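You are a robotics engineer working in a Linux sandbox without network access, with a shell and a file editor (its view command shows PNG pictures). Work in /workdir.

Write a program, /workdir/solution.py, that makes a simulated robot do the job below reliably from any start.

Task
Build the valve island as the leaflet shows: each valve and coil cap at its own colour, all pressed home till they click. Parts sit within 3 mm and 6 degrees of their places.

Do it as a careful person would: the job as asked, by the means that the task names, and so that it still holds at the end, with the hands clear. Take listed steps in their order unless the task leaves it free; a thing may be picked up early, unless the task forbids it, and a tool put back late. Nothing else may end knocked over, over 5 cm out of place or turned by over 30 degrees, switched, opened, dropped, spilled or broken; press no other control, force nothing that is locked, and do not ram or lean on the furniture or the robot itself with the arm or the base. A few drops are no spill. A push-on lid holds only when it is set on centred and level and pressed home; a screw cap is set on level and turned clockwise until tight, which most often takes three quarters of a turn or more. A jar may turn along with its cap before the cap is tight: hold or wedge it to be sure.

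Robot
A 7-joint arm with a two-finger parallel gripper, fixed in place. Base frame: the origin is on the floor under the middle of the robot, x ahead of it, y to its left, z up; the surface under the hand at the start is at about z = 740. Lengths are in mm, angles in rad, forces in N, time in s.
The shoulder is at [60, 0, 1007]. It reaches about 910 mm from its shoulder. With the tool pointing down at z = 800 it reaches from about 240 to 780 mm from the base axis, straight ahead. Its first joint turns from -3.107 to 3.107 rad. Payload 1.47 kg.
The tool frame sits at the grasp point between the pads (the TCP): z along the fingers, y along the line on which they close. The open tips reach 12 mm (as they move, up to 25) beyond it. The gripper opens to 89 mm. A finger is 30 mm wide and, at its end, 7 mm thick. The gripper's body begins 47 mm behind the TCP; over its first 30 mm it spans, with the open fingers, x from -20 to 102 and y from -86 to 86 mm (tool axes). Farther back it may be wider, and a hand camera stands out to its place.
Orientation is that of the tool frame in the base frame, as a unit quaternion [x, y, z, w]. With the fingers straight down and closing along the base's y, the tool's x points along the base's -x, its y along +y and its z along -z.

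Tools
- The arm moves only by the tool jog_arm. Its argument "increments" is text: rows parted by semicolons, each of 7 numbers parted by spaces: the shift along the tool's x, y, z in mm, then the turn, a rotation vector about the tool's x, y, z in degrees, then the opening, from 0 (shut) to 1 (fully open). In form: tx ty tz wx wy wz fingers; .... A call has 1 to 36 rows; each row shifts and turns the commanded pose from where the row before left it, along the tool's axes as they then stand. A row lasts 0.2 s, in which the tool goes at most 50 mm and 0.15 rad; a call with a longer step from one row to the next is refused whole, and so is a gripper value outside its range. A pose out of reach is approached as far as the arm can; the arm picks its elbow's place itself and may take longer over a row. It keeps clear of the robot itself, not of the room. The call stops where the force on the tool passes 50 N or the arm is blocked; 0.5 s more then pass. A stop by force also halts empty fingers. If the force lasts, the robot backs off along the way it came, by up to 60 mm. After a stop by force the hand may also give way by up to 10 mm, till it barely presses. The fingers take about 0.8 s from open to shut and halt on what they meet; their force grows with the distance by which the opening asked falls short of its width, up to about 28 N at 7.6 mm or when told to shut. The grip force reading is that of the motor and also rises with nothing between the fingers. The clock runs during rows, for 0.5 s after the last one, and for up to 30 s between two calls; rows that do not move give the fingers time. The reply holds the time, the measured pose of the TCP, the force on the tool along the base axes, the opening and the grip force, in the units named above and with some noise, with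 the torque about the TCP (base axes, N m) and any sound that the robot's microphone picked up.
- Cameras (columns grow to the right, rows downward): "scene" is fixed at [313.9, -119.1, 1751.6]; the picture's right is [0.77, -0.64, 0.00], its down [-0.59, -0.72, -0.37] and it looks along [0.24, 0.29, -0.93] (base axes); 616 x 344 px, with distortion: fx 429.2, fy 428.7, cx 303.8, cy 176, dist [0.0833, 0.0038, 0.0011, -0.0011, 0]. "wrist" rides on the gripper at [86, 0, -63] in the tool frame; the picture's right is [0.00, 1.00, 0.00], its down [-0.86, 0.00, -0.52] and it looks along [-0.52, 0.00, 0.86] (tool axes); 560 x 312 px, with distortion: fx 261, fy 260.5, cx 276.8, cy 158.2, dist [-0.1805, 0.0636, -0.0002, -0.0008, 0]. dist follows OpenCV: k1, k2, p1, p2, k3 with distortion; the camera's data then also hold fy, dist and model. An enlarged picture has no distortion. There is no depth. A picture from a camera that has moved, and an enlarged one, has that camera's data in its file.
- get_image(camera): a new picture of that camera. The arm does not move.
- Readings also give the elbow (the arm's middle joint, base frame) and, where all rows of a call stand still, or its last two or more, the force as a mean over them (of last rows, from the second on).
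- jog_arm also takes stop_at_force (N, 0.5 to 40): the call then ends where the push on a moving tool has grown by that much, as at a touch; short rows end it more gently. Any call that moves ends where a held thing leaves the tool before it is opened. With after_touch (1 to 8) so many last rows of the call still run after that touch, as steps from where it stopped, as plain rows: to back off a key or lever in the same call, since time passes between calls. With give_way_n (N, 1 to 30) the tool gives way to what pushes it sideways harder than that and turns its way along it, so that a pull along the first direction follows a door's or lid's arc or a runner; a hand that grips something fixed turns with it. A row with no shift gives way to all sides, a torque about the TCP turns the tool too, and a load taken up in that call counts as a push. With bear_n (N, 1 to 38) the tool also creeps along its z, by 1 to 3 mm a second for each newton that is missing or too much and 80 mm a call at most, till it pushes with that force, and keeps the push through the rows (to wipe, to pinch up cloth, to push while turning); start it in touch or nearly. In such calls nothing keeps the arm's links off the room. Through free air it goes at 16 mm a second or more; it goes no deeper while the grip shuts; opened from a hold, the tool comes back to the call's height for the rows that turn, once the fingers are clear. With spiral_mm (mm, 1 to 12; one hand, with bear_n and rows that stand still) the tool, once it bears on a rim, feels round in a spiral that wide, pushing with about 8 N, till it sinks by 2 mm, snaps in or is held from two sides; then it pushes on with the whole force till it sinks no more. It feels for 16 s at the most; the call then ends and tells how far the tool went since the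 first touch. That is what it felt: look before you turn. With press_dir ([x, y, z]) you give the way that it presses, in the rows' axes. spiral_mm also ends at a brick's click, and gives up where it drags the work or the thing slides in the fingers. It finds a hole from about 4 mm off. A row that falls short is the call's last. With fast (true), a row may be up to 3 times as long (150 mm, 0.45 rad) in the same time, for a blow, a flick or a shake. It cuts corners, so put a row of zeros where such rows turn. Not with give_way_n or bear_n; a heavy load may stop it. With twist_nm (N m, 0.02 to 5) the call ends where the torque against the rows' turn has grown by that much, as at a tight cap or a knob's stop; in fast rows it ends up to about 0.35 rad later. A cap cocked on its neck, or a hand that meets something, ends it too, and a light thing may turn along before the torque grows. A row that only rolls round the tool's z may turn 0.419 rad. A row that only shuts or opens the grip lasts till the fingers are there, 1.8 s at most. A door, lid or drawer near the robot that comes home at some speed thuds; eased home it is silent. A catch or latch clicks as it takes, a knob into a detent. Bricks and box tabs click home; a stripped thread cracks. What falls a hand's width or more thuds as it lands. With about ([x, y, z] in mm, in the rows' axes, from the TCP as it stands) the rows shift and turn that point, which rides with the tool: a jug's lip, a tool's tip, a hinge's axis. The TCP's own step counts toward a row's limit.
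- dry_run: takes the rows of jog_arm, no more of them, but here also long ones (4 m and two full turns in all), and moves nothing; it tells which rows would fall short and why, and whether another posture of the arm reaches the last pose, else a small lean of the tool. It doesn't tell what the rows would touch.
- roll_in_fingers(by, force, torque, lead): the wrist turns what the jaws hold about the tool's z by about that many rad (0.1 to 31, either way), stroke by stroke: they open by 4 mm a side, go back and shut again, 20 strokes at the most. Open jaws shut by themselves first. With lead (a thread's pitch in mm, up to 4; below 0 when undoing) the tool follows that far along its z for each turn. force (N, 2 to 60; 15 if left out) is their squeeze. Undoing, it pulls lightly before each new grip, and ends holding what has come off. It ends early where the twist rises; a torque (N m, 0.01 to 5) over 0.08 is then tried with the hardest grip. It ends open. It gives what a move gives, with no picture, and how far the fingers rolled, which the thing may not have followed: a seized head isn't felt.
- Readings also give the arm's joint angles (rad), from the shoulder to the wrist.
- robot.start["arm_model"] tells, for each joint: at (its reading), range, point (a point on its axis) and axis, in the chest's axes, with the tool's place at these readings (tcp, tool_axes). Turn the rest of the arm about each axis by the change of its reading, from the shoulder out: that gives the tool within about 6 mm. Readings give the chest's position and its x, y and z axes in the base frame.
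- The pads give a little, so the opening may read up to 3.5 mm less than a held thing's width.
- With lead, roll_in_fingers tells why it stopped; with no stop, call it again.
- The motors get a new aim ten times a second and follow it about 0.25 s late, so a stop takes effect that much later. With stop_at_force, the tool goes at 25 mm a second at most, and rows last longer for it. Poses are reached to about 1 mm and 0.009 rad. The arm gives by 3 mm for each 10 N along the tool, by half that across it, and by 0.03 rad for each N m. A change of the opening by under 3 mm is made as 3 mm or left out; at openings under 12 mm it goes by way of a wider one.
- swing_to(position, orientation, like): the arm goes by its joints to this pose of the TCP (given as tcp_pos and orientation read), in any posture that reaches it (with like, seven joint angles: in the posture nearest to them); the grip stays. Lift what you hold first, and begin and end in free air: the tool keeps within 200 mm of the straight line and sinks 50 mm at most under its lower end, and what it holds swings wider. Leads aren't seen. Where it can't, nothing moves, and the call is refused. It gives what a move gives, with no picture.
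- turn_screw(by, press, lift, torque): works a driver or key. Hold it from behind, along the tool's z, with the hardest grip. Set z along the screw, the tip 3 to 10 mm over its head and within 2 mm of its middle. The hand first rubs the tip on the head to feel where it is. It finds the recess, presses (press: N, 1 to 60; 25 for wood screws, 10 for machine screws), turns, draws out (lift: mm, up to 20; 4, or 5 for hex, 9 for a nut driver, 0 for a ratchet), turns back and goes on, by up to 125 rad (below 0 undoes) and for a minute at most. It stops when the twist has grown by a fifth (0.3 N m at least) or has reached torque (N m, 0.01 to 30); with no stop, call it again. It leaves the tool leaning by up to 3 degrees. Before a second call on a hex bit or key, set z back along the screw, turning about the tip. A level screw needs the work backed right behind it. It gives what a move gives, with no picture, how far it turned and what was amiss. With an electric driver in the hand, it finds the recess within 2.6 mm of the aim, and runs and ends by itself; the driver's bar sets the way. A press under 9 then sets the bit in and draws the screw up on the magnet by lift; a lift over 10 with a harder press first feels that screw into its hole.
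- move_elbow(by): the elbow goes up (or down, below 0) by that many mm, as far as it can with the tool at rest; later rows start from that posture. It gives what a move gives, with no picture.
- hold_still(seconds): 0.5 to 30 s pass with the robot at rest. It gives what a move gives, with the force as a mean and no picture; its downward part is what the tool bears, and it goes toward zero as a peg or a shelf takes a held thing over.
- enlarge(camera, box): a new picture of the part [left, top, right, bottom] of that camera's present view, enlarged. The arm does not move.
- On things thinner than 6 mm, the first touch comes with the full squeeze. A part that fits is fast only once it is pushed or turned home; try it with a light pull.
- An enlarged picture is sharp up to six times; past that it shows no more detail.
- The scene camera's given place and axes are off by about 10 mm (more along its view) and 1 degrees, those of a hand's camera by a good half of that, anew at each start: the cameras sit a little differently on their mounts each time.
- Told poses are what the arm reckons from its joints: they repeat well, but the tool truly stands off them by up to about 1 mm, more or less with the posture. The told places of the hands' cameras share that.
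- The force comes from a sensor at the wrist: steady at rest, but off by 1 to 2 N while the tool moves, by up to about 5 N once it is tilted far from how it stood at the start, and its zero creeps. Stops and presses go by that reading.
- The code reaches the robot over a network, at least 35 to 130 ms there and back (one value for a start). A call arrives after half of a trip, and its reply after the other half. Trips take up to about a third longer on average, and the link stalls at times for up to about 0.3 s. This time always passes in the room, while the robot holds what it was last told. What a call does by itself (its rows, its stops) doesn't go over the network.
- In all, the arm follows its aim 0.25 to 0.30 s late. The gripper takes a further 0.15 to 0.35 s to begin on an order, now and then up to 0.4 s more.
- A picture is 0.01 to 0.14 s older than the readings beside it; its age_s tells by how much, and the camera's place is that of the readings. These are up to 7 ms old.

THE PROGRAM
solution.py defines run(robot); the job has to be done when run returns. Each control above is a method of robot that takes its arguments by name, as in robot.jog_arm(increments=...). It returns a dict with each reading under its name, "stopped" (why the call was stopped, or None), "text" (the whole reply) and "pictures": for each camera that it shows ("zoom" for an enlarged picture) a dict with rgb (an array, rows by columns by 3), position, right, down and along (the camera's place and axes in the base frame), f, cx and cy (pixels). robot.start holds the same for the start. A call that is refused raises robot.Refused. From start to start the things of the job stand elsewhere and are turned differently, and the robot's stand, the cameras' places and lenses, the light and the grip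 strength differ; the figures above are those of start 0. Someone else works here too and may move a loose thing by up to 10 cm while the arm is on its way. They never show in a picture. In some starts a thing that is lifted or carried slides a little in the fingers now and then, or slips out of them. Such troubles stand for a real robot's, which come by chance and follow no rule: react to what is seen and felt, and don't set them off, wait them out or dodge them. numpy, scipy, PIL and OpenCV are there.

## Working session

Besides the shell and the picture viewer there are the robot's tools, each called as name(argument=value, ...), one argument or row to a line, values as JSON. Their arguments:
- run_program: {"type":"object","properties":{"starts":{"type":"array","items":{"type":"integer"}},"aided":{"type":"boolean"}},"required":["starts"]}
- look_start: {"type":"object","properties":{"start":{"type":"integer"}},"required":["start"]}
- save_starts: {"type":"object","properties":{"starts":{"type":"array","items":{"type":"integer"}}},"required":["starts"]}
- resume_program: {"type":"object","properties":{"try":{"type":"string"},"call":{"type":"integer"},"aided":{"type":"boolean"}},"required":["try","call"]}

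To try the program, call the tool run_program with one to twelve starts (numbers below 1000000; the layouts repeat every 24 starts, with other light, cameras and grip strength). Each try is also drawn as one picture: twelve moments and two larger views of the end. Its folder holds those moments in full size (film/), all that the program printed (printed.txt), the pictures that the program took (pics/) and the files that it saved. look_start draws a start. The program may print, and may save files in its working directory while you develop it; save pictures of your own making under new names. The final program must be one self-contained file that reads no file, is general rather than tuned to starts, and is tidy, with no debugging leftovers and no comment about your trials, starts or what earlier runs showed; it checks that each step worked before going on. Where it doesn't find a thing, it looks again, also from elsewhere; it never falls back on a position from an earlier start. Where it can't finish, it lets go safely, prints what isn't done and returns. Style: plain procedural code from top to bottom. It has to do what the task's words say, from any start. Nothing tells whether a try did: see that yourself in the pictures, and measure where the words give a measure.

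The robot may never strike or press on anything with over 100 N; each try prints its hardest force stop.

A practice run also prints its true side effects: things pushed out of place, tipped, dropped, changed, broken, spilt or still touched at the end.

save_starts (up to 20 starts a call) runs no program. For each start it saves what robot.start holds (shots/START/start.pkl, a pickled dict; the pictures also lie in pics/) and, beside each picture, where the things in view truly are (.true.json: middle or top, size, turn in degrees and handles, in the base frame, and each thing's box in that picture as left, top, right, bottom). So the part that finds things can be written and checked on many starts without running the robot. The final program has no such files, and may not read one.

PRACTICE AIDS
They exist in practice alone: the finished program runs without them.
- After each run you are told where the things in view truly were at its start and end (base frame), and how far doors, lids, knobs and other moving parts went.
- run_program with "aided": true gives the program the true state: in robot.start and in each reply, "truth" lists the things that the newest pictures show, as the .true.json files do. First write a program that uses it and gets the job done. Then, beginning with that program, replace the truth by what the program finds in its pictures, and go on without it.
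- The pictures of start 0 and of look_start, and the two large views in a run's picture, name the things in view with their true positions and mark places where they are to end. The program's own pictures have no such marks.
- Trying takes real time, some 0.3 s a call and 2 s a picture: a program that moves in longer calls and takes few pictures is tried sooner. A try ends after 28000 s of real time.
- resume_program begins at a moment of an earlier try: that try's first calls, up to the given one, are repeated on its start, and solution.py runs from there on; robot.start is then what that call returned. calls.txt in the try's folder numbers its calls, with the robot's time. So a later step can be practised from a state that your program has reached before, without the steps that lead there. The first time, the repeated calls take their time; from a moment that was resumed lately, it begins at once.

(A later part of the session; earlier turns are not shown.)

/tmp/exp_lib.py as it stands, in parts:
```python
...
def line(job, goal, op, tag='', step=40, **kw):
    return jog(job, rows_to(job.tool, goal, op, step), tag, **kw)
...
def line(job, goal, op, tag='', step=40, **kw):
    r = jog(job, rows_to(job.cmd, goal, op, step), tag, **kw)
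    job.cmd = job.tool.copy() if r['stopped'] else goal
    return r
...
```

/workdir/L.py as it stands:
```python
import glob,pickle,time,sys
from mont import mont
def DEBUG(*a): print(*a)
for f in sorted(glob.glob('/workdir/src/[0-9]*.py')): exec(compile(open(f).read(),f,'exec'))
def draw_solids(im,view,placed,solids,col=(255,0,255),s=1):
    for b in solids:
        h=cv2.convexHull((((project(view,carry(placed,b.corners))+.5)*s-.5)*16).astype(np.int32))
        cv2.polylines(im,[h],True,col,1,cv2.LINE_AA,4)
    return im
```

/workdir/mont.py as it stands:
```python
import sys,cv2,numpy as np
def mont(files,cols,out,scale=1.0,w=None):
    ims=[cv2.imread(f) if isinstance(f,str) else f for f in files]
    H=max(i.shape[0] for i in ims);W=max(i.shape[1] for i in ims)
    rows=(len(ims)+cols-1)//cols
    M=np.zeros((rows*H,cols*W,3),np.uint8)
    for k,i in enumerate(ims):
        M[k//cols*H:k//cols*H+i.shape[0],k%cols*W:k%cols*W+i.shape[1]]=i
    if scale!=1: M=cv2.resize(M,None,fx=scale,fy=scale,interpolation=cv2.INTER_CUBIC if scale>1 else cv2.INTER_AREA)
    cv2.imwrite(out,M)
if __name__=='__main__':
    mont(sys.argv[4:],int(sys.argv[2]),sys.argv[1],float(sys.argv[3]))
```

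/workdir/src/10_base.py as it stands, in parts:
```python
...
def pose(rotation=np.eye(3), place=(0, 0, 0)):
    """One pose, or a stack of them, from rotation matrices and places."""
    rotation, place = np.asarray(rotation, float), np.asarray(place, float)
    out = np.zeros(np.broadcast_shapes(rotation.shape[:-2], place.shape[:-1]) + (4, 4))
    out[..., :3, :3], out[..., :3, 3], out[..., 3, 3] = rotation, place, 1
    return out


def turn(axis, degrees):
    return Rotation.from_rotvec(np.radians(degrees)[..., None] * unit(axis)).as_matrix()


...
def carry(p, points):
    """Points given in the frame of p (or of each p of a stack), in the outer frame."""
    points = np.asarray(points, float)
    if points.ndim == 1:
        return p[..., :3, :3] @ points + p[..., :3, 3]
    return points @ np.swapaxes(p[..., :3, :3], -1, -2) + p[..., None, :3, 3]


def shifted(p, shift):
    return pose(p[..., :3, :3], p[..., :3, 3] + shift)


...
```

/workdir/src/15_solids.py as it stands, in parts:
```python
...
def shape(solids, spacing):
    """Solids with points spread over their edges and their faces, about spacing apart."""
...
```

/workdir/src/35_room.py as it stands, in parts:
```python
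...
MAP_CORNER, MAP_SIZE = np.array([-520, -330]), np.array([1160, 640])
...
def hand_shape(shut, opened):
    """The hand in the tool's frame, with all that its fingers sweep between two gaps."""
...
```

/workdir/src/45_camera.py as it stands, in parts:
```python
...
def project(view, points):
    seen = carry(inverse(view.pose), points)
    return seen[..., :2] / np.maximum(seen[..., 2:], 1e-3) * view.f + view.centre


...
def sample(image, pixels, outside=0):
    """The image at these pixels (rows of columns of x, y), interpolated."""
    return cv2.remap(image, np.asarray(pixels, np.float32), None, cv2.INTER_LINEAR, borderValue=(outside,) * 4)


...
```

run_program(
  starts=[12,13,14,15,16,17,18,19,20,21,22,23],
  aided=true,
)

```text
start 12: the program ran to its end; ended at 52 s after 58 calls; force stops 0; side effects: none; picture: runs/023_start12/film.png
truly, at the start (base frame, mm): solenoid coil middle [640.0, 155.0, 762.0], turned 135.0 degrees; solenoid coil middle [609.0, 89.0, 762.0], turned 60.0 degrees; solenoid coil middle [674.0, 236.0, 753.0], turned -98.0 degrees; solenoid coil middle [746.0, 60.0, 753.0], turned -155.0 degrees; green valve middle [418.0, 678.0, 758.0], turned 171.0 degrees; green coil cap middle [493.0, 234.0, 747.0], turned -164.0 degrees; blue valve middle [386.0, 595.0, 753.0], turned 174.0 degrees; blue coil cap middle [545.0, 53.0, 756.0], turned 69.0 degrees; red valve middle [584.0, 664.0, 764.0], turned 81.0 degrees; red coil cap middle [517.0, -18.0, 747.0], turned 169.0 degrees; yellow valve middle [535.0, 516.0, 760.0], turned -99.0 degrees; yellow coil cap middle [447.0, 247.0, 747.0], turned -50.0 degrees; bronze silencer middle [472.0, 333.0, 747.0], turned 83.0 degrees; bronze silencer middle [620.0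, 269.0, 751.0], turned 6.0 degrees; inlet elbow middle [719.0, 431.0, 758.0], turned -72.0 degrees
truly, at the end (base frame, mm): solenoid coil middle [640.0, 155.0, 762.0], turned 135.0 degrees; solenoid coil middle [609.0, 89.0, 762.0], turned 60.0 degrees; solenoid coil middle [674.0, 236.0, 753.0], turned -98.0 degrees; solenoid coil middle [746.0, 60.0, 753.0], turned -155.0 degrees; green valve middle [418.0, 678.0, 758.0], turned 171.0 degrees; blue valve middle [386.0, 595.0, 753.0], turned 174.0 degrees; blue coil cap middle [545.0, 53.0, 756.0], turned 69.0 degrees; red valve middle [584.0, 664.0, 764.0], turned 81.0 degrees; red coil cap middle [517.0, -18.0, 747.0], turned 169.0 degrees; yellow valve middle [535.0, 516.0, 760.0], turned -99.0 degrees; yellow coil cap middle [447.0, 247.0, 747.0], turned -50.0 degrees; bronze silencer middle [472.0, 333.0, 747.0], turned 83.0 degrees; bronze silencer middle [620.0, 269.0, 751.0], turned 6.0 degrees; coil board middle [587.0, 95.0, 750.0], turned -90.0 degrees; valve island leaflet middle [857.0, 325.0, 873.0], turned -91.0 degrees; valve board middle [542.0, 596.0, 750.0], turned -99.0 degrees
touch True 771.9 771.2 [-0.3, 0.2, 0.8]
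24 [576.5 331.1 771.9] -89.98

start 13: the program ran to its end; ended at 46 s after 53 calls; force stops 0; side effects: none; picture: runs/023_start13/film.png
truly, at the start (base frame, mm): solenoid coil middle [530.0, -484.0, 758.0], turned 10.0 degrees; solenoid coil middle [482.0, -543.0, 762.0], turned 21.0 degrees; solenoid coil middle [537.0, -564.0, 762.0], turned -135.0 degrees; solenoid coil middle [427.0, -669.0, 753.0], turned -70.0 degrees; green valve middle [610.0, 13.0, 752.0], turned 144.0 degrees; green coil cap middle [445.0, -472.0, 756.0], turned 173.0 degrees; blue valve middle [559.0, -102.0, 755.0], turned -138.0 degrees; blue coil cap middle [424.0, -502.0, 756.0], turned -135.0 degrees; red valve middle [744.0, -84.0, 787.0], turned 78.0 degrees; red coil cap middle [282.0, -525.0, 747.0], turned 82.0 degrees; yellow valve middle [667.0, -190.0, 761.0], turned -166.0 degrees; yellow coil cap middle [507.0, -324.0, 747.0], turned 90.0 degrees; bronze silencer middle [461.0, -272.0, 747.0], turned -175.0 degrees; bronze silencer middle [620.0, -483.0, 747.0], turned 43.0 degrees; inlet elbow middle [771.0, -232.0, 749.0], turned -85.0 degrees; stop tube middle [256.0, -610.0, 759.0], turned -135.0 degrees
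truly, at the end (base frame, mm): solenoid coil middle [530.0, -484.0, 758.0], turned 10.0 degrees; solenoid coil middle [482.0, -543.0, 762.0], turned 21.0 degrees; solenoid coil middle [537.0, -564.0, 762.0], turned -135.0 degrees; solenoid coil middle [427.0, -669.0, 753.0], turned -70.0 degrees; green valve middle [610.0, 13.0, 752.0], turned 144.0 degrees; green coil cap middle [445.0, -472.0, 756.0], turned 173.0 degrees; blue valve middle [559.0, -102.0, 755.0], turned -138.0 degrees; blue coil cap middle [424.0, -502.0, 756.0], turned -135.0 degrees; red valve middle [744.0, -84.0, 787.0], turned 78.0 degrees; red coil cap middle [282.0, -525.0, 747.0], turned 82.0 degrees; yellow valve middle [667.0, -190.0, 761.0], turned -166.0 degrees; yellow coil cap middle [507.0, -324.0, 747.0], turned 90.0 degrees; bronze silencer middle [461.0, -272.0, 747.0], turned -175.0 degrees; bronze silencer middle [620.0, -483.0, 747.0], turned 43.0 degrees; inlet elbow middle [771.0, -232.0, 749.0], turned -85.0 degrees; valve island leaflet middle [790.0, -529.0, 873.0], turned -137.0 degrees
touch True 772.8 772.2 [-0.2, 0.1, 0.7]
24 [ 606.9 -350.6  772.8] -134.85

start 14: the program ran to its end; ended at 43 s after 53 calls; force stops 0; side effects: none; picture: runs/023_start14/film.png
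truly, at the start (base frame, mm): solenoid coil middle [532.0, -521.0, 762.0], turned -135.0 degrees; solenoid coil middle [354.0, -581.0, 753.0], turned -58.0 degrees; solenoid coil middle [539.0, -675.0, 753.0], turned 156.0 degrees; solenoid coil middle [453.0, -642.0, 757.0], turned -68.0 degrees; green valve middle [681.0, 3.0, 787.0], turned -139.0 degrees; green coil cap middle [417.0, -428.0, 756.0], turned -13.0 degrees; blue valve middle [627.0, -44.0, 787.0], turned -139.0 degrees; blue coil cap middle [392.0, -487.0, 756.0], turned 133.0 degrees; red valve middle [762.0, -146.0, 788.0], turned -36.0 degrees; red coil cap middle [348.0, -491.0, 756.0], turned -139.0 degrees; yellow valve middle [699.0, -176.0, 761.0], turned -144.0 degrees; yellow coil cap middle [387.0, -392.0, 756.0], turned -135.0 degrees; bronze silencer middle [555.0, -214.0, 747.0], turned -50.0 degrees; bronze silencer middle [487.0, -238.0, 747.0], turned -2.0 degrees; inlet elbow middle [590.0, -162.0, 749.0], turned 169.0 degrees; valve board middle [705.0, -80.0, 750.0], turned -139.0 degrees
truly, at the end (base frame, mm): solenoid coil middle [532.0, -521.0, 762.0], turned -135.0 degrees; solenoid coil middle [354.0, -581.0, 753.0], turned -58.0 degrees; solenoid coil middle [539.0, -675.0, 753.0], turned 156.0 degrees; solenoid coil middle [453.0, -642.0, 757.0], turned -68.0 degrees; green valve middle [681.0, 3.0, 787.0], turned -139.0 degrees; green coil cap middle [417.0, -428.0, 756.0], turned -13.0 degrees; blue valve middle [627.0, -44.0, 787.0], turned -139.0 degrees; blue coil cap middle [392.0, -487.0, 756.0], turned 133.0 degrees; red valve middle [762.0, -146.0, 788.0], turned -36.0 degrees; red coil cap middle [348.0, -491.0, 756.0], turned -139.0 degrees; yellow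 valve middle [699.0, -176.0, 761.0], turned -144.0 degrees; yellow coil cap middle [387.0, -392.0, 756.0], turned -135.0 degrees; bronze silencer middle [555.0, -214.0, 747.0], turned -50.0 degrees; bronze silencer middle [487.0, -238.0, 747.0], turned -2.0 degrees; inlet elbow middle [590.0, -162.0, 749.0], turned 169.0 degrees; valve island leaflet middle [776.0, -498.0, 873.0], turned -132.0 degrees
touch True 772.3 771.8 [-0.2, 0.2, 0.3]
24 [ 571.3 -315.7  772.3] -135.06

start 15: the program ran to its end; ended at 49 s after 52 calls; force stops 0; side effects: none; picture: runs/023_start15/film.png
truly, at the start (base frame, mm): solenoid coil middle [633.0, 11.0, 756.0], turned 153.0 degrees; solenoid coil middle [626.0, -171.0, 762.0], turned 95.0 degrees; solenoid coil middle [679.0, -119.0, 762.0], turned -90.0 degrees; solenoid coil middle [739.0, -180.0, 753.0], turned 25.0 degrees; green valve middle [376.0, 351.0, 759.0], turned -164.0 degrees; green coil cap middle [457.0, 42.0, 747.0], turned 65.0 degrees; blue valve middle [430.0, 210.0, 752.0], turned -108.0 degrees; blue coil cap middle [546.0, -168.0, 756.0], turned -17.0 degrees; red valve middle [581.0, 378.0, 761.0], turned -47.0 degrees; red coil cap middle [584.0, -225.0, 756.0], turned 7.0 degrees; yellow valve middle [548.0, 283.0, 761.0], turned -74.0 degrees; yellow coil cap middle [390.0, -57.0, 747.0], turned -43.0 degrees; bronze silencer middle [447.0, -275.0, 747.0], turned 64.0 degrees; bronze silencer middle [624.0, -227.0, 756.0], turned 49.0 degrees; inlet elbow middle [670.0, 40.0, 758.0], turned 147.0 degrees; coil board middle [587.0, -155.0, 750.0], turned -90.0 degrees
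truly, at the end (base frame, mm): solenoid coil middle [633.0, 11.0, 756.0], turned 153.0 degrees; solenoid coil middle [626.0, -171.0, 762.0], turned 95.0 degrees; solenoid coil middle [679.0, -119.0, 762.0], turned -90.0 degrees; solenoid coil middle [739.0, -180.0, 753.0], turned 25.0 degrees; green valve middle [376.0, 351.0, 759.0], turned -164.0 degrees; green coil cap middle [457.0, 42.0, 747.0], turned 65.0 degrees; blue valve middle [430.0, 210.0, 752.0], turned -108.0 degrees; blue coil cap middle [546.0, -168.0, 756.0], turned -17.0 degrees; red valve middle [581.0, 378.0, 761.0], turned -47.0 degrees; red coil cap middle [584.0, -225.0, 756.0], turned 7.0 degrees; yellow valve middle [548.0, 283.0, 761.0], turned -74.0 degrees; yellow coil cap middle [390.0, -57.0, 747.0], turned -43.0 degrees; bronze silencer middle [447.0, -275.0, 747.0], turned 64.0 degrees; bronze silencer middle [624.0, -227.0, 756.0], turned 49.0 degrees; inlet elbow middle [670.0, 40.0, 758.0], turned 147.0 degrees; valve island leaflet middle [843.0, 112.0, 873.0], turned -93.0 degrees
touch True 771.8 773.1 [-0.1, -0.3, 0.6]
24 [576.   80.8 771.8] -90.01

start 16: the program ran to its end; ended at 52 s after 58 calls; force stops 0; side effects: none; picture: runs/023_start16/film.png
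truly, at the start (base frame, mm): solenoid coil middle [563.0, 40.0, 762.0], turned -94.0 degrees; solenoid coil middle [591.0, -13.0, 762.0], turned -173.0 degrees; solenoid coil middle [634.0, 125.0, 762.0], turned -107.0 degrees; solenoid coil middle [688.0, -33.0, 752.0], turned 119.0 degrees; green valve middle [493.0, 592.0, 763.0], turned 95.0 degrees; green coil cap middle [528.0, 122.0, 756.0], turned 155.0 degrees; blue valve middle [471.0, 499.0, 762.0], turned -175.0 degrees; blue coil cap middle [513.0, 44.0, 756.0], turned -81.0 degrees; red valve middle [646.0, 617.0, 761.0], turned 89.0 degrees; red coil cap middle [520.0, -5.0, 756.0], turned -81.0 degrees; yellow valve middle [664.0, 429.0, 760.0], turned -161.0 degrees; yellow coil cap middle [524.0, 199.0, 750.0], turned 13.0 degrees; bronze silencer middle [774.0, 46.0, 747.0], turned -140.0 degrees; bronze silencer middle [484.0, 240.0, 747.0], turned 123.0 degrees; inlet elbow middle [629.0, 180.0, 750.0], turned -40.0 degrees; stop tube middle [512.0, -150.0, 759.0], turned -90.0 degrees
truly, at the end (base frame, mm): solenoid coil middle [563.0, 40.0, 762.0], turned -94.0 degrees; solenoid coil middle [591.0, -13.0, 762.0], turned -173.0 degrees; solenoid coil middle [634.0, 125.0, 762.0], turned -107.0 degrees; solenoid coil middle [688.0, -33.0, 752.0], turned 119.0 degrees; green valve middle [493.0, 592.0, 763.0], turned 95.0 degrees; green coil cap middle [528.0, 122.0, 756.0], turned 155.0 degrees; blue valve middle [471.0, 499.0, 762.0], turned -175.0 degrees; blue coil cap middle [513.0, 44.0, 756.0], turned -81.0 degrees; red valve middle [646.0, 617.0, 761.0], turned 89.0 degrees; red coil cap middle [520.0, -5.0, 756.0], turned -81.0 degrees; yellow valve middle [664.0, 429.0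, 760.0], turned -161.0 degrees; yellow coil cap middle [524.0, 199.0, 750.0], turned 13.0 degrees; bronze silencer middle [774.0, 46.0, 747.0], turned -140.0 degrees; bronze silencer middle [484.0, 240.0, 747.0], turned 123.0 degrees; inlet elbow middle [629.0, 180.0, 750.0], turned -40.0 degrees; coil board middle [544.0, 49.0, 750.0], turned -81.0 degrees
touch True 772.2 772.0 [-0.2, -0.1, 0.7]
24 [577.1 280.7 772.2] -90.05

start 17: the program ran to its end; ended at 57 s after 58 calls; force stops 0; side effects: none; picture: runs/023_start17/film.png
truly, at the start (base frame, mm): solenoid coil middle [691.0, 124.0, 753.0], turned -5.0 degrees; solenoid coil middle [599.0, -67.0, 762.0], turned -127.0 degrees; solenoid coil middle [643.0, -8.0, 762.0], turned 42.0 degrees; solenoid coil middle [742.0, -78.0, 753.0], turned 179.0 degrees; green valve middle [481.0, 662.0, 753.0], turned 98.0 degrees; green coil cap middle [511.0, 54.0, 756.0], turned -93.0 degrees; blue valve middle [456.0, 487.0, 760.0], turned -97.0 degrees; blue coil cap middle [508.0, 4.0, 756.0], turned -93.0 degrees; red valve middle [609.0, 619.0, 761.0], turned 94.0 degrees; red coil cap middle [475.0, -58.0, 756.0], turned 1.0 degrees; yellow valve middle [535.0, 475.0, 759.0], turned -97.0 degrees; yellow coil cap middle [602.0, 111.0, 747.0], turned -92.0 degrees; bronze silencer middle [729.0, 204.0, 747.0], turned 56.0 degrees; bronze silencer middle [724.0, 247.0, 747.0], turned 25.0 degrees; inlet elbow middle [466.0, 322.0, 758.0], turned -80.0 degrees; coil board middle [540.0, 3.0, 750.0], turned -93.0 degrees
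truly, at the end (base frame, mm): solenoid coil middle [691.0, 124.0, 753.0], turned -5.0 degrees; solenoid coil middle [599.0, -67.0, 762.0], turned -127.0 degrees; solenoid coil middle [643.0, -8.0, 762.0], turned 42.0 degrees; solenoid coil middle [742.0, -78.0, 753.0], turned 179.0 degrees; green valve middle [481.0, 662.0, 753.0], turned 98.0 degrees; green coil cap middle [511.0, 54.0, 756.0], turned -93.0 degrees; blue valve middle [456.0, 487.0, 760.0], turned -97.0 degrees; blue coil cap middle [508.0, 4.0, 756.0], turned -93.0 degrees; red valve middle [609.0, 619.0, 761.0], turned 94.0 degrees; red coil cap middle [475.0, -58.0, 756.0], turned 1.0 degrees; yellow valve middle [535.0, 475.0, 759.0], turned -97.0 degrees; yellow coil cap middle [602.0, 111.0, 747.0], turned -92.0 degrees; bronze silencer middle [729.0, 204.0, 747.0], turned 56.0 degrees; bronze silencer middle [724.0, 247.0, 747.0], turned 25.0 degrees; inlet elbow middle [466.0, 322.0, 758.0], turned -80.0 degrees; valve island leaflet middle [865.0, 222.0, 873.0], turned -91.0 degrees
touch True 772.2 771.9 [0.4, -0.1, 0.4]
24 [577.1 280.3 772.2] -90.11

start 18: the program ran to its end; ended at 52 s after 51 calls; force stops 0; side effects: none; picture: runs/023_start18/film.png
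truly, at the start (base frame, mm): solenoid coil middle [614.0, 48.0, 762.0], turned -61.0 degrees; solenoid coil middle [506.0, -110.0, 753.0], turned -158.0 degrees; solenoid coil middle [771.0, -34.0, 753.0], turned -133.0 degrees; solenoid coil middle [769.0, -116.0, 753.0], turned -85.0 degrees; green coil cap middle [460.0, 126.0, 747.0], turned 126.0 degrees; blue valve middle [503.0, 347.0, 752.0], turned -37.0 degrees; blue coil cap middle [555.0, -5.0, 756.0], turned -90.0 degrees; red valve middle [503.0, 532.0, 787.0], turned -99.0 degrees; red coil cap middle [555.0, -55.0, 756.0], turned -90.0 degrees; yellow valve middle [467.0, 489.0, 761.0], turned -147.0 degrees; yellow coil cap middle [531.0, 131.0, 751.0], turned -27.0 degrees; bronze silencer middle [433.0, 253.0, 747.0], turned -146.0 degrees; bronze silencer middle [434.0, 44.0, 747.0], turned -141.0 degrees; inlet elbow middle [572.0, 547.0, 758.0], turned 112.0 degrees; clear barrel middle [512.0, -293.0, 784.0], turned -90.0 degrees; stop tube middle [512.0, -200.0, 759.0], turned -90.0 degrees
truly, at the end (base frame, mm): solenoid coil middle [614.0, 48.0, 762.0], turned -61.0 degrees; solenoid coil middle [506.0, -110.0, 753.0], turned -158.0 degrees; solenoid coil middle [771.0, -34.0, 753.0], turned -133.0 degrees; solenoid coil middle [769.0, -116.0, 753.0], turned -85.0 degrees; green coil cap middle [460.0, 126.0, 747.0], turned 126.0 degrees; blue valve middle [503.0, 347.0, 752.0], turned -37.0 degrees; blue coil cap middle [555.0, -5.0, 756.0], turned -90.0 degrees; red valve middle [503.0, 532.0, 787.0], turned -99.0 degrees; red coil cap middle [555.0, -55.0, 756.0], turned -90.0 degrees; yellow valve middle [467.0, 489.0, 761.0], turned -147.0 degrees; yellow coil cap middle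 [531.0, 131.0, 751.0], turned -27.0 degrees; bronze silencer middle [433.0, 253.0, 747.0], turned -146.0 degrees; bronze silencer middle [434.0, 44.0, 747.0], turned -141.0 degrees; inlet elbow middle [572.0, 547.0, 758.0], turned 112.0 degrees; coil board middle [587.0, -5.0, 750.0], turned -90.0 degrees; valve island leaflet middle [862.0, 352.0, 873.0], turned -91.0 degrees
touch True 772.5 771.3 [-0.5, 0.4, 0.4]
24 [577.  232.3 772.5] -89.93

start 19: the program ran to its end; ended at 46 s after 51 calls; force stops 0; side effects: none; picture: runs/023_start19/film.png
truly, at the start (base frame, mm): solenoid coil middle [529.0, -414.0, 762.0], turned -135.0 degrees; solenoid coil middle [478.0, -465.0, 762.0], turned -135.0 degrees; solenoid coil middle [627.0, -471.0, 753.0], turned -137.0 degrees; solenoid coil middle [488.0, -525.0, 762.0], turned 104.0 degrees; green valve middle [685.0, 33.0, 755.0], turned 150.0 degrees; green coil cap middle [484.0, -332.0, 756.0], turned 90.0 degrees; blue valve middle [710.0, -48.0, 787.0], turned -120.0 degrees; blue coil cap middle [460.0, -396.0, 756.0], turned -135.0 degrees; red valve middle [858.0, 49.0, 752.0], turned 114.0 degrees; red coil cap middle [400.0, -424.0, 756.0], turned 67.0 degrees; yellow valve middle [783.0, -54.0, 762.0], turned 137.0 degrees; yellow coil cap middle [560.0, -148.0, 747.0], turned -106.0 degrees; bronze silencer middle [353.0, -329.0, 747.0], turned -70.0 degrees; bronze silencer middle [648.0, -361.0, 747.0], turned 152.0 degrees; inlet elbow middle [673.0, -92.0, 749.0], turned -16.0 degrees
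truly, at the end (base frame, mm): solenoid coil middle [529.0, -414.0, 762.0], turned -135.0 degrees; solenoid coil middle [478.0, -465.0, 762.0], turned -135.0 degrees; solenoid coil middle [627.0, -471.0, 753.0], turned -137.0 degrees; solenoid coil middle [488.0, -525.0, 762.0], turned 104.0 degrees; green valve middle [685.0, 33.0, 755.0], turned 150.0 degrees; green coil cap middle [484.0, -332.0, 756.0], turned 90.0 degrees; blue valve middle [710.0, -48.0, 787.0], turned -120.0 degrees; blue coil cap middle [460.0, -396.0, 756.0], turned -135.0 degrees; red valve middle [858.0, 49.0, 752.0], turned 114.0 degrees; red coil cap middle [400.0, -424.0, 756.0], turned 67.0 degrees; yellow valve middle [783.0, -54.0, 762.0], turned 137.0 degrees; yellow coil cap middle [560.0, -148.0, 747.0], turned -106.0 degrees; bronze silencer middle [353.0, -329.0, 747.0], turned -70.0 degrees; bronze silencer middle [648.0, -361.0, 747.0], turned 152.0 degrees; inlet elbow middle [673.0, -92.0, 749.0], turned -16.0 degrees; valve island leaflet middle [864.0, -364.0, 873.0], turned -134.0 degrees
touch True 772.1 771.8 [0.0, 0.4, 0.0]
24 [ 641.8 -244.6  772.1] -134.99

start 20: the program ran to its end; ended at 48 s after 52 calls; force stops 0; side effects: none; picture: runs/023_start20/film.png
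truly, at the start (base frame, mm): solenoid coil middle [618.0, 18.0, 762.0], turned 56.0 degrees; solenoid coil middle [616.0, -163.0, 753.0], turned -160.0 degrees; solenoid coil middle [668.0, -34.0, 762.0], turned -154.0 degrees; solenoid coil middle [756.0, -52.0, 753.0], turned -5.0 degrees; green valve middle [498.0, 524.0, 761.0], turned 124.0 degrees; green coil cap middle [552.0, 13.0, 756.0], turned -79.0 degrees; blue valve middle [446.0, 399.0, 763.0], turned -171.0 degrees; blue coil cap middle [580.0, -67.0, 756.0], turned -70.0 degrees; red valve middle [623.0, 451.0, 761.0], turned -29.0 degrees; red coil cap middle [567.0, -147.0, 747.0], turned -68.0 degrees; yellow valve middle [650.0, 307.0, 752.0], turned -180.0 degrees; yellow coil cap middle [406.0, 32.0, 747.0], turned 8.0 degrees; bronze silencer middle [658.0, 188.0, 747.0], turned 85.0 degrees; bronze silencer middle [458.0, 42.0, 747.0], turned -82.0 degrees; inlet elbow middle [673.0, 415.0, 758.0], turned 90.0 degrees; clear barrel middle [512.0, -343.0, 784.0], turned -90.0 degrees
truly, at the end (base frame, mm): solenoid coil middle [618.0, 18.0, 762.0], turned 56.0 degrees; solenoid coil middle [616.0, -163.0, 753.0], turned -160.0 degrees; solenoid coil middle [668.0, -34.0, 762.0], turned -154.0 degrees; solenoid coil middle [756.0, -52.0, 753.0], turned -5.0 degrees; green valve middle [498.0, 524.0, 761.0], turned 124.0 degrees; green coil cap middle [552.0, 13.0, 756.0], turned -79.0 degrees; blue valve middle [446.0, 399.0, 763.0], turned -171.0 degrees; blue coil cap middle [580.0, -67.0, 756.0], turned -70.0 degrees; red valve middle [623.0, 451.0, 761.0], turned -29.0 degrees; yellow valve middle [650.0, 307.0, 752.0], turned -180.0 degrees; yellow coil cap middle [406.0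, 32.0, 747.0], turned 8.0 degrees; bronze silencer middle [658.0, 188.0, 747.0], turned 85.0 degrees; bronze silencer middle [458.0, 42.0, 747.0], turned -82.0 degrees; inlet elbow middle [673.0, 415.0, 758.0], turned 90.0 degrees; coil board middle [587.0, -55.0, 750.0], turned -90.0 degrees; valve island leaflet middle [863.0, 227.0, 873.0], turned -92.0 degrees
touch True 771.7 771.5 [-0.6, -0.3, 0.5]
24 [576.4 181.1 771.7] -89.97

start 21: the program ran to its end; ended at 47 s after 51 calls; force stops 0; side effects: none; picture: runs/023_start21/film.png
truly, at the start (base frame, mm): solenoid coil middle [581.0, -393.0, 759.0], turned -178.0 degrees; solenoid coil middle [530.0, -460.0, 762.0], turned -79.0 degrees; solenoid coil middle [589.0, -465.0, 762.0], turned -130.0 degrees; solenoid coil middle [556.0, -537.0, 762.0], turned 106.0 degrees; green valve middle [750.0, 142.0, 764.0], turned 36.0 degrees; green coil cap middle [514.0, -388.0, 756.0], turned 88.0 degrees; blue valve middle [609.0, 23.0, 752.0], turned -164.0 degrees; blue coil cap middle [471.0, -413.0, 756.0], turned -130.0 degrees; red valve middle [749.0, -59.0, 761.0], turned -130.0 degrees; red coil cap middle [439.0, -452.0, 756.0], turned -130.0 degrees; yellow valve middle [710.0, -28.0, 763.0], turned -144.0 degrees; yellow coil cap middle [519.0, -302.0, 750.0], turned -43.0 degrees; bronze silencer middle [387.0, -281.0, 747.0], turned 105.0 degrees; bronze silencer middle [551.0, -256.0, 749.0], turned 45.0 degrees; inlet elbow middle [788.0, -264.0, 758.0], turned -78.0 degrees; valve board middle [750.0, 19.0, 750.0], turned -144.0 degrees
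truly, at the end (base frame, mm): solenoid coil middle [581.0, -393.0, 759.0], turned -178.0 degrees; solenoid coil middle [530.0, -460.0, 762.0], turned -79.0 degrees; solenoid coil middle [589.0, -465.0, 762.0], turned -130.0 degrees; solenoid coil middle [556.0, -537.0, 762.0], turned 106.0 degrees; green valve middle [750.0, 142.0, 764.0], turned 36.0 degrees; green coil cap middle [514.0, -388.0, 756.0], turned 88.0 degrees; blue valve middle [609.0, 23.0, 752.0], turned -164.0 degrees; blue coil cap middle [471.0, -413.0, 756.0], turned -130.0 degrees; red valve middle [749.0, -59.0, 761.0], turned -130.0 degrees; red coil cap middle [439.0, -452.0, 756.0], turned -130.0 degrees; yellow valve middle [710.0, -28.0, 763.0], turned -144.0 degrees; yellow coil cap middle [519.0, -302.0, 750.0], turned -43.0 degrees; bronze silencer middle [387.0, -281.0, 747.0], turned 105.0 degrees; bronze silencer middle [551.0, -256.0, 749.0], turned 45.0 degrees; inlet elbow middle [788.0, -264.0, 758.0], turned -78.0 degrees; coil board middle [495.0, -434.0, 750.0], turned -130.0 degrees
touch True 771.5 771.0 [-0.4, -0.1, 0.5]
24 [ 640.6 -246.1  771.5] -135.2

start 22: the program ran to its end; ended at 47 s after 52 calls; force stops 0; side effects: none; picture: runs/023_start22/film.png
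truly, at the start (base frame, mm): solenoid coil middle [647.0, 84.0, 753.0], turned 137.0 degrees; solenoid coil middle [541.0, -102.0, 762.0], turned -19.0 degrees; solenoid coil middle [720.0, 144.0, 753.0], turned 151.0 degrees; solenoid coil middle [630.0, -154.0, 762.0], turned 177.0 degrees; green valve middle [341.0, 428.0, 761.0], turned 163.0 degrees; green coil cap middle [532.0, 104.0, 751.0], turned 167.0 degrees; blue valve middle [351.0, 275.0, 752.0], turned -158.0 degrees; blue coil cap middle [498.0, -80.0, 756.0], turned -97.0 degrees; red valve middle [463.0, 490.0, 756.0], turned 105.0 degrees; red coil cap middle [492.0, -130.0, 756.0], turned -97.0 degrees; yellow valve middle [524.0, 385.0, 764.0], turned 98.0 degrees; yellow coil cap middle [451.0, 100.0, 747.0], turned -148.0 degrees; bronze silencer middle [511.0, 209.0, 747.0], turned 166.0 degrees; bronze silencer middle [449.0, -6.0, 756.0], turned 115.0 degrees; inlet elbow middle [609.0, 441.0, 751.0], turned -7.0 degrees; valve board middle [487.0, 392.0, 750.0], turned -75.0 degrees
truly, at the end (base frame, mm): solenoid coil middle [647.0, 84.0, 753.0], turned 137.0 degrees; solenoid coil middle [541.0, -102.0, 762.0], turned -19.0 degrees; solenoid coil middle [720.0, 144.0, 753.0], turned 151.0 degrees; solenoid coil middle [630.0, -154.0, 762.0], turned 177.0 degrees; green valve middle [341.0, 428.0, 761.0], turned 163.0 degrees; green coil cap middle [532.0, 104.0, 751.0], turned 167.0 degrees; blue valve middle [351.0, 275.0, 752.0], turned -158.0 degrees; blue coil cap middle [498.0, -80.0, 756.0], turned -97.0 degrees; red valve middle [463.0, 490.0, 756.0], turned 105.0 degrees; red coil cap middle [492.0, -130.0, 756.0], turned -97.0 degrees; yellow valve middle [524.0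, 385.0, 764.0], turned 98.0 degrees; yellow coil cap middle [451.0, 100.0, 747.0], turned -148.0 degrees; bronze silencer middle [511.0, 209.0, 747.0], turned 166.0 degrees; bronze silencer middle [449.0, -6.0, 756.0], turned 115.0 degrees; inlet elbow middle [609.0, 441.0, 751.0], turned -7.0 degrees; valve board middle [487.0, 392.0, 750.0], turned -75.0 degrees
touch True 772.0 771.9 [-0.4, 0.0, 0.4]
24 [577.2 181.3 772. ] -89.98

start 23: the program ran to its end; ended at 54 s after 58 calls; force stops 0; side effects: none; picture: runs/023_start23/film.png
truly, at the start (base frame, mm): solenoid coil middle [674.0, 228.0, 753.0], turned 176.0 degrees; solenoid coil middle [632.0, 94.0, 762.0], turned 169.0 degrees; solenoid coil middle [666.0, 311.0, 753.0], turned -157.0 degrees; solenoid coil middle [765.0, 32.0, 753.0], turned 53.0 degrees; green valve middle [412.0, 596.0, 752.0], turned -80.0 degrees; green coil cap middle [558.0, 195.0, 747.0], turned 70.0 degrees; blue valve middle [394.0, 517.0, 752.0], turned 132.0 degrees; blue coil cap middle [555.0, 95.0, 756.0], turned -90.0 degrees; red coil cap middle [555.0, 45.0, 756.0], turned -90.0 degrees; yellow valve middle [600.0, 565.0, 787.0], turned -100.0 degrees; yellow coil cap middle [429.0, 240.0, 747.0], turned 139.0 degrees; bronze silencer middle [735.0, 310.0, 747.0], turned -137.0 degrees; bronze silencer middle [447.0, 136.0, 747.0], turned 20.0 degrees; inlet elbow middle [463.0, 350.0, 758.0], turned -68.0 degrees; stop tube middle [512.0, -100.0, 759.0], turned -90.0 degrees; clear barrel middle [512.0, -193.0, 784.0], turned -90.0 degrees
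truly, at the end (base frame, mm): solenoid coil middle [674.0, 228.0, 753.0], turned 176.0 degrees; solenoid coil middle [632.0, 94.0, 762.0], turned 169.0 degrees; solenoid coil middle [666.0, 311.0, 753.0], turned -157.0 degrees; solenoid coil middle [765.0, 32.0, 753.0], turned 53.0 degrees; green valve middle [412.0, 596.0, 752.0], turned -80.0 degrees; green coil cap middle [558.0, 195.0, 747.0], turned 70.0 degrees; blue valve middle [394.0, 517.0, 752.0], turned 132.0 degrees; blue coil cap middle [555.0, 95.0, 756.0], turned -90.0 degrees; red valve middle [613.0, 636.0, 787.0], turned -100.0 degrees; red coil cap middle [555.0, 45.0, 756.0], turned -90.0 degrees; yellow valve middle [600.0, 565.0, 787.0], turned -100.0 degrees; yellow coil cap middle [429.0, 240.0, 747.0], turned 139.0 degrees; bronze silencer middle [735.0, 310.0, 747.0], turned -137.0 degrees; bronze silencer middle [447.0, 136.0, 747.0], turned 20.0 degrees; inlet elbow middle [463.0, 350.0, 758.0], turned -68.0 degrees; coil board middle [587.0, 95.0, 750.0], turned -90.0 degrees
touch True 772.2 772.7 [-0.5, -0.3, 0.7]
24 [577.3 330.1 772.2] -90.08
```

```bash
cd /workdir && cat >> L.py <<'E'
def load(s):
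    f=sorted(glob.glob(f'/workdir/runs/02[23]_start{s}/log.pkl'))[-1]
    D=pickle.load(open(f,'rb'))
    job=Bag(manifold=D['M'],lens=D['lens'],arm=D['arm'],joints=D['joints'],tool=D['tool'],aim=D['tool'],gap=0,held=None,parts=[],random=np.random.default_rng(0),clicks=0,in_hand=None)
    return job,D
def up(im):  # map array (x,y) -> picture
    return np.ascontiguousarray(np.swapaxes(im,0,1)[::-1])
E
cat > t1.py <<'E'
from L import *
def hand_mask(view):
    mask=np.zeros(view.rgb.shape[:2],np.uint8)
    g=round(view.gap/4)*4
    for b in hand_shape(g,g).fingers:
        c=carry(view.tool,b.corners)
        cv2.fillConvexPoly(mask,cv2.convexHull(project(view,c).clip(-5000,5000).astype(np.int32)),1)
    return cv2.dilate(mask,np.ones((9,9),np.uint8))
ims=[]
for s in (12,13,21,22):
    job,D=load(s)
    x,y=np.indices(MAP_SIZE)+MAP_CORNER[:,None,None]
    P=carry(job.manifold,np.c_[x.ravel(),y.ravel(),np.full(x.size,-23)]).reshape(*MAP_SIZE,3)
    best=np.full(MAP_SIZE,1e9); out=np.zeros((*MAP_SIZE,3),np.uint8)
    for v in D['tiles']:
        uv=project(v,P.reshape(-1,3)).reshape(*MAP_SIZE,2)
        ok=sample((1-hand_mask(v)).astype(np.float32),uv)>0.99
        d=np.linalg.norm(P[...,:2]-v.pose[:2,3],axis=2)+0.02*np.linalg.norm(uv-v.centre,axis=2)
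        m=ok&(d<best); best[m]=d[m]; out[m]=sample(v.rgb,uv)[m]
    ims.append(up(out[...,::-1]))
mont(ims,2,'v/a.png',0.85)
mont([v.rgb[...,::-1] for v in D['tiles']],4,'v/b.png',0.6)
E
python3 t1.py
```

```text
(no output)
```

View /workdir/v/a.png

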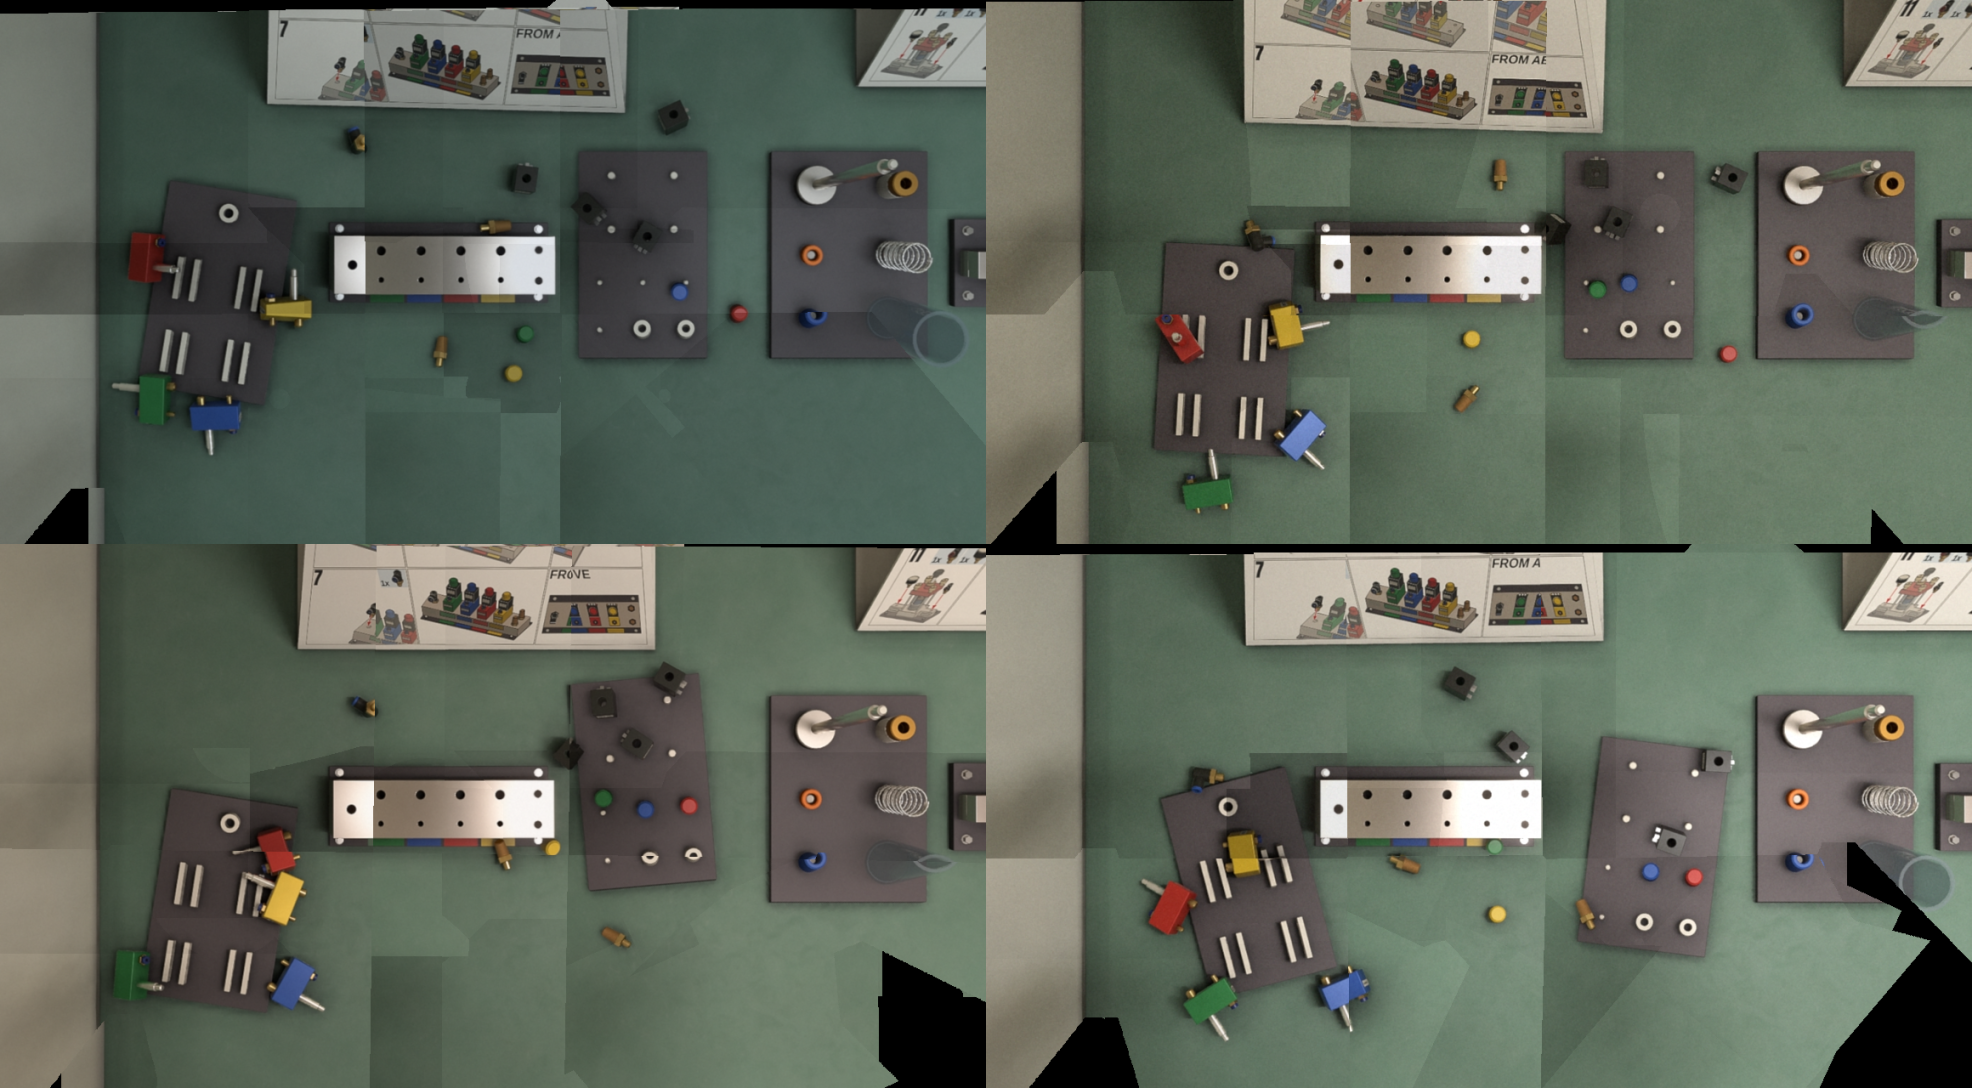

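View /workdir/v/b.png

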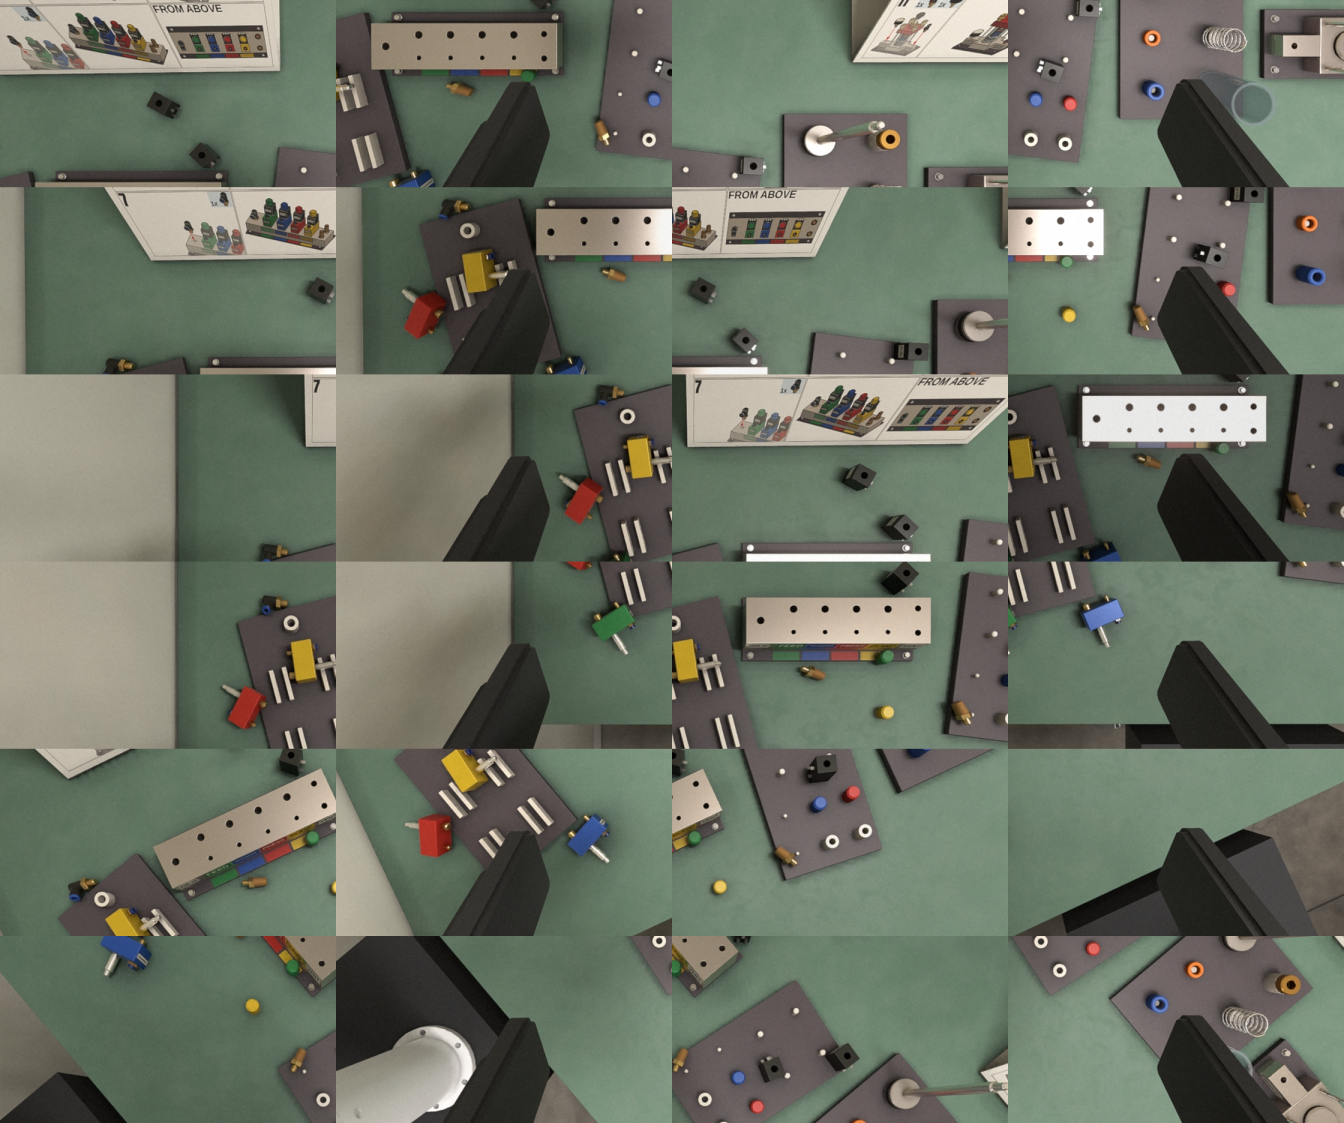

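```bash
cd /workdir && cat > t1.py <<'E'
from L import *
def rect(v,P,xs,ys,s=10,g=5):
    u,w=np.meshgrid(np.arange(xs[0],xs[1],1/s),np.arange(ys[1],ys[0],-1/s))
    uv=project(v,carry(P,np.c_[u.ravel(),w.ravel(),0*u.ravel()])).astype(np.float32).reshape(*u.shape,2)
    im=cv2.remap(v.rgb[:,:,::-1].copy(),uv[...,0],uv[...,1],cv2.INTER_CUBIC); im=(255*(im/255.)**0.7).astype(np.uint8)
    o=im.copy()
    for a in range(int(np.ceil(xs[0]/g))*g,xs[1],g):
        cv2.line(o,(int((a-xs[0])*s),0),(int((a-xs[0])*s),9999),(0,255,255),1); cv2.putText(im,str(a),(int((a-xs[0])*s),12),0,.4,(0,0,255))
    for a in range(int(np.ceil(ys[0]/g))*g,ys[1],g):
        cv2.line(o,(0,int((ys[1]-a)*s)),(9999,int((ys[1]-a)*s)),(0,255,255),1); cv2.putText(im,str(a),(0,int((ys[1]-a)*s)),0,.4,(0,0,255))
    return cv2.addWeighted(im,.75,o,.25,0)
def best(views,p):
    return sorted(views,key=lambda v:np.linalg.norm((project(v,p)-[280,156])/[280,156]))
job,D=load(20)
ims=[]
for t in D['truth']:
    if 'board' in t['name']: print(t)
for name,z in (('valve board',761),('coil board',755)):
    t=[t for t in D['truth'] if t['name']==name][0]
    P=pose(turn(Z,t['yaw']),[*t['centre'][:2],z])
    for v in best(D['tiles'],P[:3,3])[:2]: ims.append(rect(v,P,(-90,90),(-135,135),2.6,20))
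mont(ims,4,'v/a.png')
v=D['cal']; M=job.manifold
mont([rect(v[0],shifted(M,-28*Z),(-150,150),(-60,60),5,10),rect(v[2],shifted(M,-28*Z),(-150,150),(-60,60),5,10)],1,'v/b.png')
mont([c.rgb[...,::-1] for c in v[:4]],2,'v/c.png',1.3)
E
python3 t1.py
```

```text
{'name': 'coil board', 'centre': [587.0, -55.0, 750.0], 'size': [152.0, 244.0, 21.0], 'yaw': -90.0, 'tilt': 0, 'foot_top_z': [740.0, 761.0]}
{'name': 'valve board', 'centre': [561.0, 443.0, 750.0], 'size': [152.0, 244.0, 21.0], 'yaw': -81.0, 'tilt': 0, 'foot_top_z': [740.0, 761.0]}
```

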